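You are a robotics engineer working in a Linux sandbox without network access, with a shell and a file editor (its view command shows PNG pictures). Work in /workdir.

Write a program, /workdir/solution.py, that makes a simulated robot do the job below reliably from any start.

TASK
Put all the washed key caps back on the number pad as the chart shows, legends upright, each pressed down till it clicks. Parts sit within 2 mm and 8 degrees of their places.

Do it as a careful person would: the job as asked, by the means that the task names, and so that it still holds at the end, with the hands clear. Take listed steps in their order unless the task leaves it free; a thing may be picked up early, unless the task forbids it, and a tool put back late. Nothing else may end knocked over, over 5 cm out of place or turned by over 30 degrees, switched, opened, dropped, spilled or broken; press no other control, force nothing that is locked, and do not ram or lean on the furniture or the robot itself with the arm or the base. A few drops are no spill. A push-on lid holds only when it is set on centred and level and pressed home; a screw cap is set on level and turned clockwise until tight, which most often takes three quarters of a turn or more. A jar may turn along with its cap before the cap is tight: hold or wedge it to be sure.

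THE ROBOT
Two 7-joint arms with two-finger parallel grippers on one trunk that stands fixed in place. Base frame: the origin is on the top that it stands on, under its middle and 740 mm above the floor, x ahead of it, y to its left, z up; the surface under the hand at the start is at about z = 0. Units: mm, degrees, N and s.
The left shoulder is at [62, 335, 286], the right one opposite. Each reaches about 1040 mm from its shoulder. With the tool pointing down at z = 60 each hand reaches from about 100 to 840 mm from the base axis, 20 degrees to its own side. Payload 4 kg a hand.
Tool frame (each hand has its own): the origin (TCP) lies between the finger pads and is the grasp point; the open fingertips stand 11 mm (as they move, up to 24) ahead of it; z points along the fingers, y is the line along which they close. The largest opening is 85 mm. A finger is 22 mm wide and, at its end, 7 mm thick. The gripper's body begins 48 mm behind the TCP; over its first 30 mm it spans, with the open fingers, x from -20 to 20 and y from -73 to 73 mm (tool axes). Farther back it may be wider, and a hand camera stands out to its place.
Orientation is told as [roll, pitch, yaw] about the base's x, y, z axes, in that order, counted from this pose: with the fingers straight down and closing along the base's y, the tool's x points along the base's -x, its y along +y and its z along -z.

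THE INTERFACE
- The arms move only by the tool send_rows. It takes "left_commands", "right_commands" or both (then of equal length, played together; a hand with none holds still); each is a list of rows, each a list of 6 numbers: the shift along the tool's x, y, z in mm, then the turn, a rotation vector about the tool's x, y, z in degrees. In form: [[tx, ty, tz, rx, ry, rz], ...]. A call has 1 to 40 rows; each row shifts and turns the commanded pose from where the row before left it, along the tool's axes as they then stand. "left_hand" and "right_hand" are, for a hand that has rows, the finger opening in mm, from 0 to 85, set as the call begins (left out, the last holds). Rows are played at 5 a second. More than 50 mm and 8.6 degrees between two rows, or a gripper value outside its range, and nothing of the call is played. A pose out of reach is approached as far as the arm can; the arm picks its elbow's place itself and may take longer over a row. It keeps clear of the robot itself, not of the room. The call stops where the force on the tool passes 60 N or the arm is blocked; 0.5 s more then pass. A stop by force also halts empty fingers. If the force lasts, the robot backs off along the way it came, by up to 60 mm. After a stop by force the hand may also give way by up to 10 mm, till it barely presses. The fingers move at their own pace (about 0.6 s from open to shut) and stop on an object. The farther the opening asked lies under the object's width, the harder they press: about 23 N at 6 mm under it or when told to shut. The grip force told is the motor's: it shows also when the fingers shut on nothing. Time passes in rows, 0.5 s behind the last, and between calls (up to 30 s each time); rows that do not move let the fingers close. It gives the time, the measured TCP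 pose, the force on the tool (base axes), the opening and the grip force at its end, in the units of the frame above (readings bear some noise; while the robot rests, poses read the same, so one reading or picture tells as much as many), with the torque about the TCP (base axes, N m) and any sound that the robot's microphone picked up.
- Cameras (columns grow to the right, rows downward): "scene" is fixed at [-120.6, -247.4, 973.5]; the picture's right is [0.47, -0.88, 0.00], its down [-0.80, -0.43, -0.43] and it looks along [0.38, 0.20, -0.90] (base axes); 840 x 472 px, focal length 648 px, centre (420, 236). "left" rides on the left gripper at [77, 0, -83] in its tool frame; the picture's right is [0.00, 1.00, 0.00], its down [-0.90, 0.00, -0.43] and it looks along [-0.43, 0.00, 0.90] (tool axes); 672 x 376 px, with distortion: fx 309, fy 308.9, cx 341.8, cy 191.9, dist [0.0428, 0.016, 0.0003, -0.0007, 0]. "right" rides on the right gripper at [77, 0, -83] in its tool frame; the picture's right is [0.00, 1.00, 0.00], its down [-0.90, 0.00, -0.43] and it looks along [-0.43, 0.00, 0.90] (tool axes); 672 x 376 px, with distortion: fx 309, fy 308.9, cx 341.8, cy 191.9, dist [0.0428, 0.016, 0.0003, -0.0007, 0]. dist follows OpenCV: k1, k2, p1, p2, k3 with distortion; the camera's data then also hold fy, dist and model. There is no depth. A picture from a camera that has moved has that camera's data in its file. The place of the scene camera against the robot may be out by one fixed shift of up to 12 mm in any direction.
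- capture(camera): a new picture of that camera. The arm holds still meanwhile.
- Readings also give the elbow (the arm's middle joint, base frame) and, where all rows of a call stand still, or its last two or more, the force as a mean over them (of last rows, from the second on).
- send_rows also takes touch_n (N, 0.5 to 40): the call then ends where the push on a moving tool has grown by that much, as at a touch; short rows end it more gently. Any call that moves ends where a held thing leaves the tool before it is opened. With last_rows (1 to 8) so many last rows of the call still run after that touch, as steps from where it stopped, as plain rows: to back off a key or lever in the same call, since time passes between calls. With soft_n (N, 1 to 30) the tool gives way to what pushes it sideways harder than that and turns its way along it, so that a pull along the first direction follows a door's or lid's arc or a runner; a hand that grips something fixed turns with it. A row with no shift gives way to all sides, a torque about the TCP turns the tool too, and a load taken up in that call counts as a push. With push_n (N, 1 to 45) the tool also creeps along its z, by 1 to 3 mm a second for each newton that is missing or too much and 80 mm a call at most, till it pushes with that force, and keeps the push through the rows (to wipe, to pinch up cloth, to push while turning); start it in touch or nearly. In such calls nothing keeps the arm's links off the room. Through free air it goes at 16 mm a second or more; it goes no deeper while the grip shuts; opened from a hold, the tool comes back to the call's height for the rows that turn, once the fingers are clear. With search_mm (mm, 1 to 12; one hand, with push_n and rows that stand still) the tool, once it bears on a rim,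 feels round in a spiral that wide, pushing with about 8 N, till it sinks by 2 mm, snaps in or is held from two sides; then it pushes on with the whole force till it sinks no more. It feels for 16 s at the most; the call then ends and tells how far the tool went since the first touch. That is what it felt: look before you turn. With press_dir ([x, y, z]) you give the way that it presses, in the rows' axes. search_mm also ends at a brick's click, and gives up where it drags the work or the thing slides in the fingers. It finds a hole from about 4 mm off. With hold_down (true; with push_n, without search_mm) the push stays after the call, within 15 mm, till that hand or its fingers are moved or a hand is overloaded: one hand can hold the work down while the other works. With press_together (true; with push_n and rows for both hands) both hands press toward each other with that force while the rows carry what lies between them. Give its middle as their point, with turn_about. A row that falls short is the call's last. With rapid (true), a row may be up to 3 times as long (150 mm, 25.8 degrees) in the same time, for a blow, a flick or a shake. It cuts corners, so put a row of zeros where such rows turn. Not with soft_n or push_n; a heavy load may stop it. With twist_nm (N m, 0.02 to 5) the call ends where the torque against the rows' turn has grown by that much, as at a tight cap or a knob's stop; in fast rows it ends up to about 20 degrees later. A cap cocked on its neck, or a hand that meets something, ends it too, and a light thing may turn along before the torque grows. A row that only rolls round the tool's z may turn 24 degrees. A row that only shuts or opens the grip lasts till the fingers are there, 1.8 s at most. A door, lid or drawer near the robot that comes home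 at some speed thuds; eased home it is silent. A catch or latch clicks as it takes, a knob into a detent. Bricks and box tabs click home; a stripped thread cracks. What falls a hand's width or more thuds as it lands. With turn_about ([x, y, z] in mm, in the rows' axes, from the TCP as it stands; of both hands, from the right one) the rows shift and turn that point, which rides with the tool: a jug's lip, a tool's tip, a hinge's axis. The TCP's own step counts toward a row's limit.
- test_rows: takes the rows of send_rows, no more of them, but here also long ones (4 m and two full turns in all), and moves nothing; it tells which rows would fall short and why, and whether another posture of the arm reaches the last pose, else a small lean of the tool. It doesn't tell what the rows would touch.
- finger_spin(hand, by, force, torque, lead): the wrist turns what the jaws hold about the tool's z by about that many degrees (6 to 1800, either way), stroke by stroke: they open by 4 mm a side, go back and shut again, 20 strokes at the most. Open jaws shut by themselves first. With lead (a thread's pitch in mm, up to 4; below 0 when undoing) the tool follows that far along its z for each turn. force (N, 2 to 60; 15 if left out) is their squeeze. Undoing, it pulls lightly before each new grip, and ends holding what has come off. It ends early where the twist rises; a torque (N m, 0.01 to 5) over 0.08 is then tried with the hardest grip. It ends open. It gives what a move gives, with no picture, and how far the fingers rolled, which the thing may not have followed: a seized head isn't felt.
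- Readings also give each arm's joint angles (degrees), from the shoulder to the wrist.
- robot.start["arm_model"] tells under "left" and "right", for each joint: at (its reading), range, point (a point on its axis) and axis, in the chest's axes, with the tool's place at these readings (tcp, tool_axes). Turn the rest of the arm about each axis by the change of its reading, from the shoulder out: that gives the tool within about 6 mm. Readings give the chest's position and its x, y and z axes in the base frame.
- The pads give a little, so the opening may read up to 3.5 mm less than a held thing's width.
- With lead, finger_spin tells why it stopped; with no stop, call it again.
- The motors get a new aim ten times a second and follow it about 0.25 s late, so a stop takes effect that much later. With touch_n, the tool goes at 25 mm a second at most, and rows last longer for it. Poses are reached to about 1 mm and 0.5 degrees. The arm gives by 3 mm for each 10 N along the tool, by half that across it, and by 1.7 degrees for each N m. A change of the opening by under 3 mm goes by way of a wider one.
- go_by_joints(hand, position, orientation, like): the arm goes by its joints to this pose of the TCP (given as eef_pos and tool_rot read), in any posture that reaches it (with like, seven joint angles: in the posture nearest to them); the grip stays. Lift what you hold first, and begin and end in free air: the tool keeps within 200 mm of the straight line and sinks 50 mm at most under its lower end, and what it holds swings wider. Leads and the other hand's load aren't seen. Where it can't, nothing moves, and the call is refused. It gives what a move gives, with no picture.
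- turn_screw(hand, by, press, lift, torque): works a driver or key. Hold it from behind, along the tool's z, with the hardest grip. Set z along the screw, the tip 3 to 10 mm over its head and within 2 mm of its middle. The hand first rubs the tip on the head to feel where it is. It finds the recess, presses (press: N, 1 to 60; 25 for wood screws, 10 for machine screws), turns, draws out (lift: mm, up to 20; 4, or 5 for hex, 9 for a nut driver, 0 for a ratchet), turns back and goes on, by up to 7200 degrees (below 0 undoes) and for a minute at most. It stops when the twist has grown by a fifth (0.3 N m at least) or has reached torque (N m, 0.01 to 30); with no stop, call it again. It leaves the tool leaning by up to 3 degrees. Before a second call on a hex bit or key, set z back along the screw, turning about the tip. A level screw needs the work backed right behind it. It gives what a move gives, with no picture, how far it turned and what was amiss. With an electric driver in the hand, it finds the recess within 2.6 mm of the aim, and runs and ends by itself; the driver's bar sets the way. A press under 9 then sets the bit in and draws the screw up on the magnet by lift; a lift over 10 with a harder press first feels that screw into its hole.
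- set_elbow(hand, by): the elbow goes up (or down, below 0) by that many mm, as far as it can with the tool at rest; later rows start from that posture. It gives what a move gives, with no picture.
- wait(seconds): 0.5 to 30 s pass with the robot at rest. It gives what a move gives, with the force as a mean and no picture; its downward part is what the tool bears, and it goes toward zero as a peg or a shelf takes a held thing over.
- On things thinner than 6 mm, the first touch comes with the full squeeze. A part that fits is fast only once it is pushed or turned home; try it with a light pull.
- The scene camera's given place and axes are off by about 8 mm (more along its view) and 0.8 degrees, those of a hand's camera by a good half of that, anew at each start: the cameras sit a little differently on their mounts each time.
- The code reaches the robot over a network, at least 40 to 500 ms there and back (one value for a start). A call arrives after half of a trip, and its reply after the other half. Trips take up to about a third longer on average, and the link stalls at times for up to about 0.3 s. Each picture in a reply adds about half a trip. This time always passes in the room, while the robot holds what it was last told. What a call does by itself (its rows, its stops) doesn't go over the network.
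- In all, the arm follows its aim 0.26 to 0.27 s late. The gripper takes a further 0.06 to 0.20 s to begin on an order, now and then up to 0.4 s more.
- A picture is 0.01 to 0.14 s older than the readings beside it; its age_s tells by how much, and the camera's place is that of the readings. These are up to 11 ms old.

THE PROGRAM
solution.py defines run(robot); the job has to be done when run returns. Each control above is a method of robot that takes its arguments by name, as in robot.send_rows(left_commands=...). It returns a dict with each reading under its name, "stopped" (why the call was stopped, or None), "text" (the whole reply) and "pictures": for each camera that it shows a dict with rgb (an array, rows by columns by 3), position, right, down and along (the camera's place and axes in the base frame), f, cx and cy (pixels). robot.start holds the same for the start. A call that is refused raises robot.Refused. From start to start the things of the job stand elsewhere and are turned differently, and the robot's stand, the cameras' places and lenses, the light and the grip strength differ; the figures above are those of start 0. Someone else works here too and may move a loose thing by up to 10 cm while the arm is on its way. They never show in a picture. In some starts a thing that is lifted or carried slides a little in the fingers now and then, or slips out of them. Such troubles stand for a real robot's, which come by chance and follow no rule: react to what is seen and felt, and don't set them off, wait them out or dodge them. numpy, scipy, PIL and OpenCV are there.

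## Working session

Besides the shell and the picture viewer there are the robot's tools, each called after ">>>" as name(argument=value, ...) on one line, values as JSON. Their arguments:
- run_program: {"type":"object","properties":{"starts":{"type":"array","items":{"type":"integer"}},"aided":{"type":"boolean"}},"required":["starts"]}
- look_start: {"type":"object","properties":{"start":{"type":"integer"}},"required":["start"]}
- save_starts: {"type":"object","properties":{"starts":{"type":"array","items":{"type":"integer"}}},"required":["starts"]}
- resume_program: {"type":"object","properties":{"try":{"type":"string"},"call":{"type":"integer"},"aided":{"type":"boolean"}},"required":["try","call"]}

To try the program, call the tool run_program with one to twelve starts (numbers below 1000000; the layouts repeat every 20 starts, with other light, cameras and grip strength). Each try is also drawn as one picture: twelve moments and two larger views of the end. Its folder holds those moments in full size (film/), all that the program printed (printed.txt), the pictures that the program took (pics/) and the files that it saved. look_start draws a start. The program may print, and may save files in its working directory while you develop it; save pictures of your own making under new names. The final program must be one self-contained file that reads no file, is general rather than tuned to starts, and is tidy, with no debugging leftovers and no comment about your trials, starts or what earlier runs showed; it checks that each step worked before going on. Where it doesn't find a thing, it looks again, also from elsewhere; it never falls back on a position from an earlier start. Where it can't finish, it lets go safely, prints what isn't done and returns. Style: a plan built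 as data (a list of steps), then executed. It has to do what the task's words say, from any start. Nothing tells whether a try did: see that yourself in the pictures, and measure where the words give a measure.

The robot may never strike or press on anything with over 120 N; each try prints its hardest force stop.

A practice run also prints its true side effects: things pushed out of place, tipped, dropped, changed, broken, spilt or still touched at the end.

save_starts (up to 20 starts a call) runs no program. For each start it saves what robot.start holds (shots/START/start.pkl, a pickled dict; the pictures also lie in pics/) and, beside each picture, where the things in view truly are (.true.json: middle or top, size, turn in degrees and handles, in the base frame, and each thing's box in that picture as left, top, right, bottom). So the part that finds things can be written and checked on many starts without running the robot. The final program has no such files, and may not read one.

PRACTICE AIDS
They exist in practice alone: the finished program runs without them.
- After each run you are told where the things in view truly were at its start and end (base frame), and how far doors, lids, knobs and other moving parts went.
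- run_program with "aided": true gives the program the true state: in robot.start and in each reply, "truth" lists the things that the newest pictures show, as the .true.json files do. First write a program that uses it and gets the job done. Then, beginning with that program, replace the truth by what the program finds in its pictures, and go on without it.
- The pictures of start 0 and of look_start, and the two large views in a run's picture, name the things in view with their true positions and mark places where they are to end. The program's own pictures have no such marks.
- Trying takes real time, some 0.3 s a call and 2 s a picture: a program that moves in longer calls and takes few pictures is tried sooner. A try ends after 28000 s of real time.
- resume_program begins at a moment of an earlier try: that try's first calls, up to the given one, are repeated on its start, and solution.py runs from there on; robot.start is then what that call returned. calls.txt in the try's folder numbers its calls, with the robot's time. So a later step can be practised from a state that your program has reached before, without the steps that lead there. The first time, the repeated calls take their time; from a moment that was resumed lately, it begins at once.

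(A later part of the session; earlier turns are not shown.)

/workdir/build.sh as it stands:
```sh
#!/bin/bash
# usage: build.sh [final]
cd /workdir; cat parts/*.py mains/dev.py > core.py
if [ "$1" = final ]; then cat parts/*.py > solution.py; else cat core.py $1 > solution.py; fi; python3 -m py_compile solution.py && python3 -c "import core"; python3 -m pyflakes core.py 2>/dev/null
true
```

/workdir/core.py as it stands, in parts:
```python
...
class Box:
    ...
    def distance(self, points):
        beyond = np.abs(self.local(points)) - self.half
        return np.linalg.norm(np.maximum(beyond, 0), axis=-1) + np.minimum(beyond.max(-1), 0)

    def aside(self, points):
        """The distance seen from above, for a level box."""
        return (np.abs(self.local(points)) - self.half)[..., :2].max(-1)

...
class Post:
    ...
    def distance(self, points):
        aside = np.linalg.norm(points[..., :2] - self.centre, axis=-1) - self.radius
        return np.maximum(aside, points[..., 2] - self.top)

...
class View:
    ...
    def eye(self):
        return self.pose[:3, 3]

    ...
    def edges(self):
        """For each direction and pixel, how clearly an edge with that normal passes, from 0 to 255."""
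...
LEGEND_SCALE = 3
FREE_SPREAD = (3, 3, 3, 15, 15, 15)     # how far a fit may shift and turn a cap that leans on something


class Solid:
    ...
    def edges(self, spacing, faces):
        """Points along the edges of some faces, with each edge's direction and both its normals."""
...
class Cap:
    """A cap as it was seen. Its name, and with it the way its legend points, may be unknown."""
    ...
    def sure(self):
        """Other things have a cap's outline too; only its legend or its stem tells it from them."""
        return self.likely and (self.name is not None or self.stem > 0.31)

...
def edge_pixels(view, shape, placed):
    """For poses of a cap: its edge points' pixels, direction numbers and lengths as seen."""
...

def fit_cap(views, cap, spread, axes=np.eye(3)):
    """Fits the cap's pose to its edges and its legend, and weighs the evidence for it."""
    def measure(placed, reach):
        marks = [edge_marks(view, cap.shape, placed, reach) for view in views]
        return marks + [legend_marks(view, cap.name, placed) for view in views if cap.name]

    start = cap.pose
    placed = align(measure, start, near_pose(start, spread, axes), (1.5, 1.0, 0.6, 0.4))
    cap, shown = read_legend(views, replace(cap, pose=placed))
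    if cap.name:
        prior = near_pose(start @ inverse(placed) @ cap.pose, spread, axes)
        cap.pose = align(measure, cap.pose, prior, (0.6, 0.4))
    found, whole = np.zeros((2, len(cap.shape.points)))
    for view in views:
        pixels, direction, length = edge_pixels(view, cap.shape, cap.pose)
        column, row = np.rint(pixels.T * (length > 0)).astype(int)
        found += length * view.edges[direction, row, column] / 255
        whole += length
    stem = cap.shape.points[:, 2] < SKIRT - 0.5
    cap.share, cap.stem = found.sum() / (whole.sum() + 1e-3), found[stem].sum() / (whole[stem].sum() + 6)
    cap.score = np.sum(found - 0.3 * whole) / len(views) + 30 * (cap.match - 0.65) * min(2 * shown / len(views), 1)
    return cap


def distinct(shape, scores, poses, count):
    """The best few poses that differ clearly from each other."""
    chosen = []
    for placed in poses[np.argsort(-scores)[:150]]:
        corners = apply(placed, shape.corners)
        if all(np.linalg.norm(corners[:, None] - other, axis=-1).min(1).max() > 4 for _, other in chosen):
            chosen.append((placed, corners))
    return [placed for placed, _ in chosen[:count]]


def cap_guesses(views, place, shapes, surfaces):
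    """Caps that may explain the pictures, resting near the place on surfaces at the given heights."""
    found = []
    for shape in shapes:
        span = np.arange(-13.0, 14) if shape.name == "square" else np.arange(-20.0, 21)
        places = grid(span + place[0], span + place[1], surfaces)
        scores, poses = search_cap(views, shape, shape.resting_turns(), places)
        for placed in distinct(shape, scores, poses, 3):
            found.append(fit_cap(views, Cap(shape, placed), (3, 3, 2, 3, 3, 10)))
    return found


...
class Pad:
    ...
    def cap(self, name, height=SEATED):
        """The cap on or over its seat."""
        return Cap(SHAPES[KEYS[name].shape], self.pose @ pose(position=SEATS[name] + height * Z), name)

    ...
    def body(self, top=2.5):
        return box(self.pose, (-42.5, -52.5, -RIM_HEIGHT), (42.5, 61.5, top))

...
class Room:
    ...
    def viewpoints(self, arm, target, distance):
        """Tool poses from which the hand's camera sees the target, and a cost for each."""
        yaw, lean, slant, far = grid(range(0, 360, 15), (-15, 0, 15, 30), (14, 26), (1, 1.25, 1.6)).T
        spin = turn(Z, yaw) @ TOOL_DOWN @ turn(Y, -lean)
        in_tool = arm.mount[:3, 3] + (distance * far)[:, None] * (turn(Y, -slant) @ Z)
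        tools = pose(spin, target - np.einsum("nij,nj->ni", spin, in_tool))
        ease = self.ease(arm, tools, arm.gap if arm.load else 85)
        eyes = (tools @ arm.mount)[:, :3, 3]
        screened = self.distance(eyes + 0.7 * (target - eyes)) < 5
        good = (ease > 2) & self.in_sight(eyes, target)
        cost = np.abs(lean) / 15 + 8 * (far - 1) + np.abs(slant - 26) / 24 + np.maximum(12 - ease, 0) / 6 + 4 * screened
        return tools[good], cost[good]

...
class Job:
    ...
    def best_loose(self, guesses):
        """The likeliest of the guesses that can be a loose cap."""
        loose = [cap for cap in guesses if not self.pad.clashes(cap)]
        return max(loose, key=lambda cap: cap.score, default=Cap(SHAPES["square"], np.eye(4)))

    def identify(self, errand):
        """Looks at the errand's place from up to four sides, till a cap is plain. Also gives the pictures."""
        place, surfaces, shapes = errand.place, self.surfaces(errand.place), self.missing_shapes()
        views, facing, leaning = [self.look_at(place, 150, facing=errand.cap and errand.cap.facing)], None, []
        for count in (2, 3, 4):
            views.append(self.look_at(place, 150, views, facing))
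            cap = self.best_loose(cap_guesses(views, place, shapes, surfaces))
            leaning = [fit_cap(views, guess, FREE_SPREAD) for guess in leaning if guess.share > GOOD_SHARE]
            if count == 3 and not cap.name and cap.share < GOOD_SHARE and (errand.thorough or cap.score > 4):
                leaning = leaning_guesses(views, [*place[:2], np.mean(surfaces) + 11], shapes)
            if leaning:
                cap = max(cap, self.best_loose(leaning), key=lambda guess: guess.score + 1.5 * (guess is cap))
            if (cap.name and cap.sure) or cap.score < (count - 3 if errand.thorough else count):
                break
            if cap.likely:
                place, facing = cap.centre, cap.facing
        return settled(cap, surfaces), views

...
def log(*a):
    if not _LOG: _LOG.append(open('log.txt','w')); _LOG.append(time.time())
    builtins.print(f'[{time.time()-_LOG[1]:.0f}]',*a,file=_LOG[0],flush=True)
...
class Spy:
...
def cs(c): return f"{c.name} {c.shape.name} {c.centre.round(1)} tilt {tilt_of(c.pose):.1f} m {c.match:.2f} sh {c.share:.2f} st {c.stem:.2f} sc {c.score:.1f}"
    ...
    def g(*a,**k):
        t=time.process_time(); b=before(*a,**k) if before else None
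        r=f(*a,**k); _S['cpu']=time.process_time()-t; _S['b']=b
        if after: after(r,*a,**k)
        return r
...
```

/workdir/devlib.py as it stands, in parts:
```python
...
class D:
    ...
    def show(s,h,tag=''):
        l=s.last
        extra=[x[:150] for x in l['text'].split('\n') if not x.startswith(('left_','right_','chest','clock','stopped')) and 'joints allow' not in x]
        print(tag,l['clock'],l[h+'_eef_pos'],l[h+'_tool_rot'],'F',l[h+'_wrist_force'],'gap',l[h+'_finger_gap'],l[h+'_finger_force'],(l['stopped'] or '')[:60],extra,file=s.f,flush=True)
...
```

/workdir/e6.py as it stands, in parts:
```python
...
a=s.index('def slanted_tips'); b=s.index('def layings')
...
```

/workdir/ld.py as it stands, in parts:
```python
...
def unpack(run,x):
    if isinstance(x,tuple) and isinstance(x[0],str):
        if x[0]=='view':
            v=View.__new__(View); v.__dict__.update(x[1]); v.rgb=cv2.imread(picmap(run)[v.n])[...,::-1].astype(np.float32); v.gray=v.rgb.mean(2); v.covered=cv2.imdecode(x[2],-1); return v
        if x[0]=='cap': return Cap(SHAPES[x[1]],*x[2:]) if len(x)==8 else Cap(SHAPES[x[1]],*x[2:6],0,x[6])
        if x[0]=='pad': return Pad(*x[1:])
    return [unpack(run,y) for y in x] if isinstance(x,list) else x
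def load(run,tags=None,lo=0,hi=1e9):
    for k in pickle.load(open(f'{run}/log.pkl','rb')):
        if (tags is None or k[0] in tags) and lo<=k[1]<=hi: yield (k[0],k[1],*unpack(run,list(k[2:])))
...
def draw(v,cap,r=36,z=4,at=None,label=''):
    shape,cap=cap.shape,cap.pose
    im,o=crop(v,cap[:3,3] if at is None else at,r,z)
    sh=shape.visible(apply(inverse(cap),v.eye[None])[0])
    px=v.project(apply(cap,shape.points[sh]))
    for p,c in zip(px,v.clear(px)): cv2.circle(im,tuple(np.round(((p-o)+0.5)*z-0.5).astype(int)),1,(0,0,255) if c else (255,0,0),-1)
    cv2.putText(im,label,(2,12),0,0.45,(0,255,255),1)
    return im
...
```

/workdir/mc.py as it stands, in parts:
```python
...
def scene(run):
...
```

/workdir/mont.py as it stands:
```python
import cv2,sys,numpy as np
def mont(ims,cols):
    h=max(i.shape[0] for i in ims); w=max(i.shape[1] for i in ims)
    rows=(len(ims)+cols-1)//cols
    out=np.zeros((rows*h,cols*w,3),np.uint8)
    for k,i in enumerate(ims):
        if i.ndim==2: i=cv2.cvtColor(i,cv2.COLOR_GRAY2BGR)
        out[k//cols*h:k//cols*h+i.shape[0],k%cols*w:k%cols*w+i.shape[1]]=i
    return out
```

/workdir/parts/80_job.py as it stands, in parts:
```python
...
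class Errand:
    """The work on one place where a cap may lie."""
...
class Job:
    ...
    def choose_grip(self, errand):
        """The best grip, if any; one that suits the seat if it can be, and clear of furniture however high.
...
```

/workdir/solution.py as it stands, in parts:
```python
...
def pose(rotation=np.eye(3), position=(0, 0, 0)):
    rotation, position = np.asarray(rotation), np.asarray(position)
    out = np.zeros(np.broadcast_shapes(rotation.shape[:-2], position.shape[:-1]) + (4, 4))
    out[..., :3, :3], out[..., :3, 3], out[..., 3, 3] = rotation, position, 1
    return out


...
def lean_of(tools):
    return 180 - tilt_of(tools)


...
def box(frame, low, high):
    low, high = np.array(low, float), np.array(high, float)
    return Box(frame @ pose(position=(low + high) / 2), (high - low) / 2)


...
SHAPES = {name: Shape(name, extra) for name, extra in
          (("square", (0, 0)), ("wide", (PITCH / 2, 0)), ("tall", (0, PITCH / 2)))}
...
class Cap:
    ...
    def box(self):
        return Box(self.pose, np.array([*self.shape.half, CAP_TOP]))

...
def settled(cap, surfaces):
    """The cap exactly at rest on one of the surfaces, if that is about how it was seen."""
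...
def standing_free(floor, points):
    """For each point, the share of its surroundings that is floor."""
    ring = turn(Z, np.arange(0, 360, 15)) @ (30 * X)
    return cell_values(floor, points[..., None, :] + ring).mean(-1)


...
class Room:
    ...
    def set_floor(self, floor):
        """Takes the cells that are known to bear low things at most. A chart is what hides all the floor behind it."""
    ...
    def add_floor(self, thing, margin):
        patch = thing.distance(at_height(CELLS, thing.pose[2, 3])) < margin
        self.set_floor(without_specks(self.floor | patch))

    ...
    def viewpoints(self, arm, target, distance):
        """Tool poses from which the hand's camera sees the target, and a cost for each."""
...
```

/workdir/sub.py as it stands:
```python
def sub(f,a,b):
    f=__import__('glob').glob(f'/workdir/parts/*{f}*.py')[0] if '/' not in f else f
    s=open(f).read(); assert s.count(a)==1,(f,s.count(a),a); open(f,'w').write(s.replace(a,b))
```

```bash
cd /workdir && grep -n "Num Lock" runs/032_start401/log.txt | cut -c1-170 | head -12; grep -A9 "STEP insert.*Num Lock" runs/032_start401/log.txt | cut -c1-200 | head -14; python3 - <<'E'
from ld import *
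ims=[]
for run,ns in (('runs/032_start401',(972,1593)),('runs/032_start436',(902,1196))):
    for n in ns:
        k=next(load(run,['identify'],n+1,n+40))
        for v in k[2]:
            ims.append(draw(v,k[3],38,3,label=f"{v.n} {fit_cap([v],k[3],(.05,.05,.05,.1,.1,.1)).share:.2f}"))
cv2.imwrite('v/a.png',mont(ims,8))
E
```

```text
349:[413]  identify 2 Num Lock square [182.8 -15.5   9. ] tilt 0.0 m 0.93 sh 0.71 st 0.00 sc 26.0 1.0s
351:[414] STEP pick #242 (array([183., -16.,   9.]), 'Num Lock')
354:[419]   seen Num Lock square [182.9 -15.9   9. ] tilt 0.1 m 0.91 sh 0.74 st 0.00 sc 22.6
360:[423] STEP insert #248 (array([183., -16.,   9.]), 'Num Lock')
369:[430] STEP examine #254 (array([183., -16.,   9.]), 'Num Lock')
2372:KeyError: "out of time ['Num Lock', '1']"
[423] STEP insert #248 (array([183., -16.,   9.]), 'Num Lock')
[425]   #249 go_b r   t=620.9 1.6s [ 98.2 -28.4 138.4] [  0.2 -21.2 158.6] F [0.6 0.4 0.5] gap 0.1 stopped (right hand): the held thing left the tool; the commanded pose is now the measured one  dj 4 
[425] PRINT Trouble in the step insert: the cap slipped out of the fingers.
[425] STEP check_pad #249
[426]   #250 go_b r   t=623.4 1.0s [291.4  -4.3  79.9] [  0.1  -0.2 179.9] F [ 0.1  0.  -0.8] gap 0.1   dj 1 
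[427]   #251 send r 3 hand=85 t=625.3 0.8s [291.2  -4.3  80. ] [  0.   -0.1 179.9] F [ 0.  -0.3  0. ] gap 85.3   
[427]  track True [-0.5  0.  -0.   0.  -0.  -0. ] 18/18 [] 0.0s
[429]   #253 go_b r   t=632.5 2.1s [301.2 -21.1  79.6] [  0.    0.1 -60. ] F [-0.3 -0.5 -0.1] gap 85.3   dj 1 
[430]  track True [ 0.2  0.   0.1 -0.   0.   0. ] 18/18 [] 0.0s
[430] STEP examine #254 (array([183., -16.,   9.]), 'Num Lock')
```

View /workdir/v/a.png

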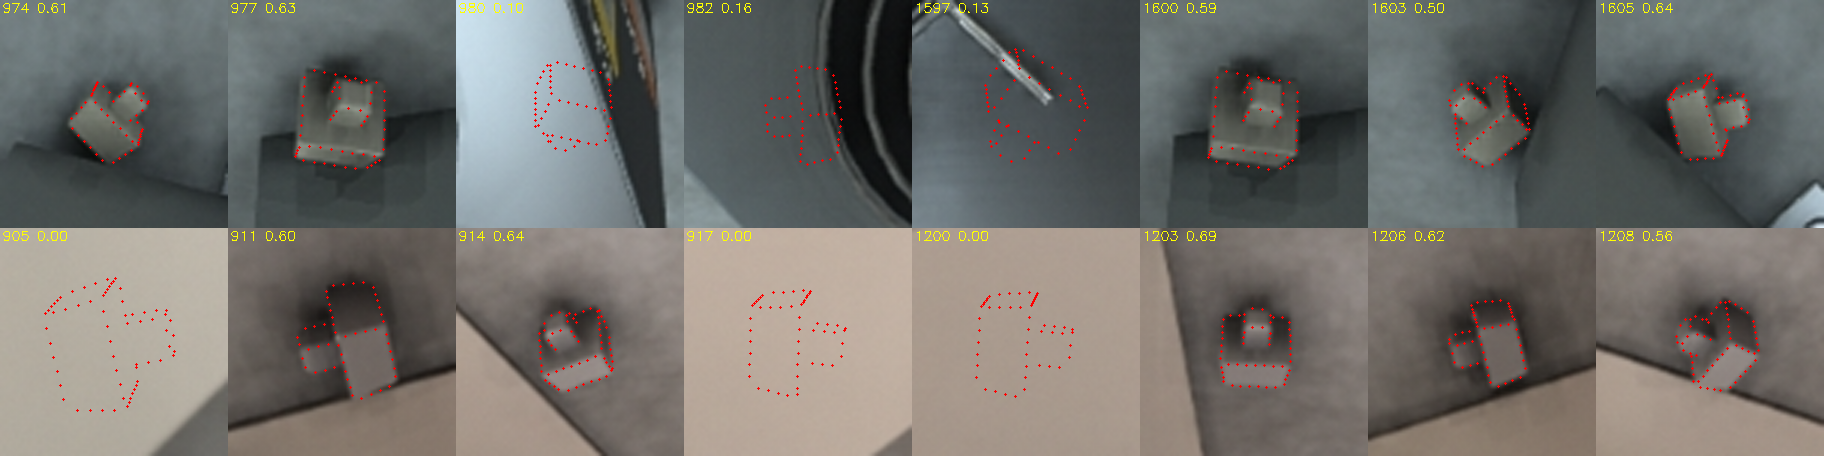

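```bash
cd /workdir && python3 - <<'E'
from sub import sub
sub('40_cap','''def fit_cap(views, cap, spread, axes=np.eye(3)):
''','''def edge_support(view, cap):
    """For each of the cap's edge points: how much of it the picture bears out, and how much should show."""
    pixels, direction, length = edge_pixels(view, cap.shape, cap.pose)
    column, row = np.rint(pixels.T * (length > 0)).astype(int)
    return np.array([length * view.edges[direction, row, column] / 255, length])


def fit_cap(views, cap, spread, axes=np.eye(3)):
''')
sub('40_cap','''    found, whole = np.zeros((2, len(cap.shape.points)))
    for view in views:
        pixels, direction, length = edge_pixels(view, cap.shape, cap.pose)
        column, row = np.rint(pixels.T * (length > 0)).astype(int)
        found += length * view.edges[direction, row, column] / 255
        whole += length
''','''    found, whole = sum(edge_support(view, cap) for view in views)
''')
sub('40_cap','''def distinct(shape, scores, poses, count):
''','''def unhidden(views, cap):
    """The cap fitted without the pictures in which something hides it, if two or more others make it sure."""
    supports = [edge_support(view, cap).sum(1) for view in views]
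    plain = [view for view, (found, whole) in zip(views, supports) if found > 0.25 * whole]
    seen = fit_cap(plain, cap, REST_SPREAD) if 2 <= len(plain) < len(views) else cap
    return seen if seen.sure else cap


def distinct(shape, scores, poses, count):
''')
sub('40_cap','''Cap(shape, placed), (3, 3, 2, 3, 3, 10)))''','''Cap(shape, placed), REST_SPREAD))''')
sub('40_cap','''FREE_SPREAD = (3, 3, 3, 15, 15, 15)     # how far a fit may shift and turn a cap that leans on something
''','''REST_SPREAD = (3, 3, 2, 3, 3, 10)       # how far a fit may shift and turn a cap that rests on a level surface,
FREE_SPREAD = (3, 3, 3, 15, 15, 15)     # and one that leans on something
''')
sub('80_job','''            cap = self.best_loose(cap_guesses(views, place, shapes, surfaces))
''','''            cap = unhidden(views, self.best_loose(cap_guesses(views, place, shapes, surfaces)))
''')
sub('70_room','''        screened = self.distance(eyes + 0.7 * (target - eyes)) < 5
''','''        screened = np.mean([self.distance(eyes + share * (target - eyes)) < 5 for share in (0.3, 0.5, 0.65, 0.8)], 0)
''')
sub('70_room','''/ 6 + 4 * screened''','''/ 6 + 9 * screened''')
E
./build.sh >/dev/null; ./build.sh final; cat > t53.py <<'E'
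from ld import *
for run in sys.argv[1:]:
    tot=0
    for k in pickle.load(open(f'{run}/log.pkl','rb')):
        if k[0]!='identify' or len(k[2])<3: continue
        vs,c,place,pad=unpack(run,list(k[2:])); tot+=1
        u=unhidden(vs,c)
        if u is not c: print(run[-3:],k[1],len(vs),'was sure' if c.sure else 'NEW','pad' if pad.body().aside(c.centre)<0 else '',c.name,'->',cs(u),flush=True)
    print(run,tot)
E
time (python3 t53.py runs/032_start40* runs/029_start20[04] > v/o1.txt & python3 t53.py runs/032_start4[1-3]* runs/029_start31[36] > v/o2.txt; wait); cat v/o1.txt v/o2.txt; grep -h "PRINT \(Trouble\|There\|Trying\)" runs/032*/log.txt | sed -E 's/^\S+ PRINT //' | cut -c1-75 | sort | uniq -c | sort -rn
```

```text
runs/032_start400 8
401 982 4 NEW  None -> None square [ 245.  -413.7    8.3] tilt 96.4 m 0.00 sh 0.63 st 0.51 sc 14.2
401 1381 4 NEW  None -> None square [ 245.2 -413.4    8.2] tilt 96.3 m 0.00 sh 0.70 st 0.56 sc 16.6
401 1605 4 NEW  None -> None square [ 245.  -413.7    7.8] tilt 95.9 m 0.00 sh 0.60 st 0.51 sc 14.9
401 1707 4 NEW  None -> None square [602.1 247.4   7.3] tilt 95.6 m 0.00 sh 0.51 st 0.49 sc 6.9
401 1982 4 NEW  None -> None square [ 245.1 -413.6    8.2] tilt 96.5 m 0.00 sh 0.53 st 0.49 sc 11.5
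runs/032_start401 81
runs/032_start403 16
runs/032_start404 9
runs/032_start408 9
runs/029_start200 58
runs/029_start204 5
410 139 4 was sure  6 -> 6 square [493.1 173.4   7.8] tilt 1.5 m 0.94 sh 0.77 st 0.23 sc 28.9
runs/032_start410 6
runs/032_start413 6
runs/032_start417 19
runs/032_start419 6
runs/032_start429 13
runs/032_start434 6
436 917 4 NEW  None -> None square [541.3 157.6   8.2] tilt 95.9 m 0.00 sh 0.64 st 0.45 sc 15.6
436 1208 4 NEW  None -> None square [541.1 157.4   8.4] tilt 96.4 m 0.00 sh 0.62 st 0.45 sc 14.5
436 1775 4 NEW  None -> None square [541.2 157.2   7.9] tilt 95.5 m 0.00 sh 0.61 st 0.45 sc 14.4
runs/032_start436 82
runs/029_start313 17
runs/029_start316 9
    108 Trouble in the step insert: misplaced.
     18 Trouble in the step examine: no camera gets a view.
      5 Trouble in the step pick: the fingers didn't close on the cap.
      5 Trouble in the step lay: the cap slipped out of the fingers.
      5 Trouble in the step insert: the cap slipped out of the fingers.
      3 Trouble in the step insert: the right arm stopped on its way (stopped (righ
      2 Trying another view: the left arm finds no free way.
      2 Trouble in the step pick: the fingers met something on their way down.
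      1 Trouble in the step pick: the right arm stopped on its way (stopped in row 
      1 Trouble in the step insert: the left arm stopped on its way (stopped (left 
      1 There is no room yet to grip the cap 5.
real	0m38.840s
user	1m6.109s
sys	0m5.672s
```

```bash
cd /workdir && python3 - <<'E'
from sub import sub
sub('40_cap','''    return seen if seen.sure else cap
''','''    return seen if seen.sure and seen.score > 10 else cap
''')
sub('40_cap','''if two or more others make it sure."""''','''if two or more others leave no doubt."""''')
E
./build.sh >/dev/null; ./build.sh final; cat > t54.py <<'E'
from mc import *
run,n=sys.argv[1],int(sys.argv[2])
job=scene(run)
k=next(load(run,['identify'],n,n)); F=list(load(run,['floor'],0,n))[-1]
job.room.set_floor(np.unpackbits(F[2])[:380*700].reshape(380,700)>0); job.pad=k[5]
for arm in job.arms:
    tools,cost=job.room.viewpoints(arm,k[4],150)
    if len(cost): print(arm.side,[((tools[i]@arm.mount)[:3,3].round().tolist(),round(cost[i],1)) for i in np.argsort(cost)[:3]])
print([(v.eye.round().tolist(),np.mean([job.room.distance((v.eye+s*(k[4]-v.eye))[None])<5 for s in (0.3,.5,.65,.8)])) for v in k[2]])
cap=settled(unhidden(k[2],k[3]),[0]); print(cs(cap),cap.sure,standing_free(job.room.floor,cap.centre))
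job.room.add_floor(cap.box(),18)
e=Errand(cap.centre,cap=cap); job.errands=[e]; g=job.choose_grip(e)
print(g and (g.arm.side,g.width,lean_of(cap.pose@g.hold),g.hover))
print(unhidden(k[2],Cap(SHAPES["square"], np.eye(4))).score)
E
(python3 t54.py runs/032_start401 982 > v/o1.txt 2>&1 & python3 t54.py runs/032_start436 917 > v/o2.txt 2>&1; wait); cat v/o1.txt v/o2.txt; awk 'length>120' solution.py | wc -l; mkdir -p vers/v11; cp parts/* vers/v11/; cp solution.py vers/solution_v11.py; diff vers/solution_v9.py solution.py | grep -c '^[<>]'; tail -7 parts/80_job.py
```

```text
left [([249.0, -410.0, 163.0], np.float64(2.9)), ([249.0, -409.0, 163.0], np.float64(2.9)), ([248.0, -409.0, 163.0], np.float64(2.9))]
right [([249.0, -410.0, 163.0], np.float64(2.9)), ([250.0, -409.0, 200.0], np.float64(4.5)), ([326.0, -277.0, 118.0], np.float64(5.0))]
[([237.0, -367.0, 248.0], np.float64(0.0)), ([288.0, -261.0, 118.0], np.float64(0.0)), ([202.0, -574.0, 181.0], np.float64(0.75)), ([390.0, -496.0, 181.0], np.float64(0.25))]
None square [ 245.  -413.7    8.8] tilt 96.8 m 0.00 sh 0.63 st 0.51 sc 14.2 True 0.7916666666666666
('right', np.float64(18.0), np.float64(38.157226587369536), np.int64(105))
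0.0
left [([570.0, 279.0, 155.0], np.float64(3.6)), ([485.0, 251.0, 229.0], np.float64(4.8)), ([538.0, 265.0, 229.0], np.float64(4.8))]
right [([447.0, 213.0, 229.0], np.float64(4.8)), ([485.0, 251.0, 229.0], np.float64(4.8)), ([464.0, 234.0, 229.0], np.float64(4.8))]
[([529.0, 126.0, 159.0], np.float64(0.5)), ([570.0, 279.0, 154.0], np.float64(0.0)), ([402.0, 239.0, 195.0], np.float64(0.0)), ([538.0, 114.0, 194.0], np.float64(0.75))]
None square [541.3 157.6   8.8] tilt 96.8 m 0.00 sh 0.64 st 0.45 sc 15.6 True 0.6666666666666666
('left', np.float64(19.82313135364282), np.float64(19.99999999999997), np.int64(50))
0.0
0
51

def run(robot):
    job = Job(robot)
    plan = [(job.draw_back,), *((job.prepare, arm) for arm in job.arms), (job.survey,)]
    execute(job, plan)
    execute(job, [(job.set_down,), (job.withdraw,)])
    print("Not on the pad: " + ", ".join(job.pad.free) if job.pad.free else "All caps are on the pad.")
```

```bash
cd /workdir
grep -c "misplace\|pickle\|Spy" solution.py
```

```text
0
```

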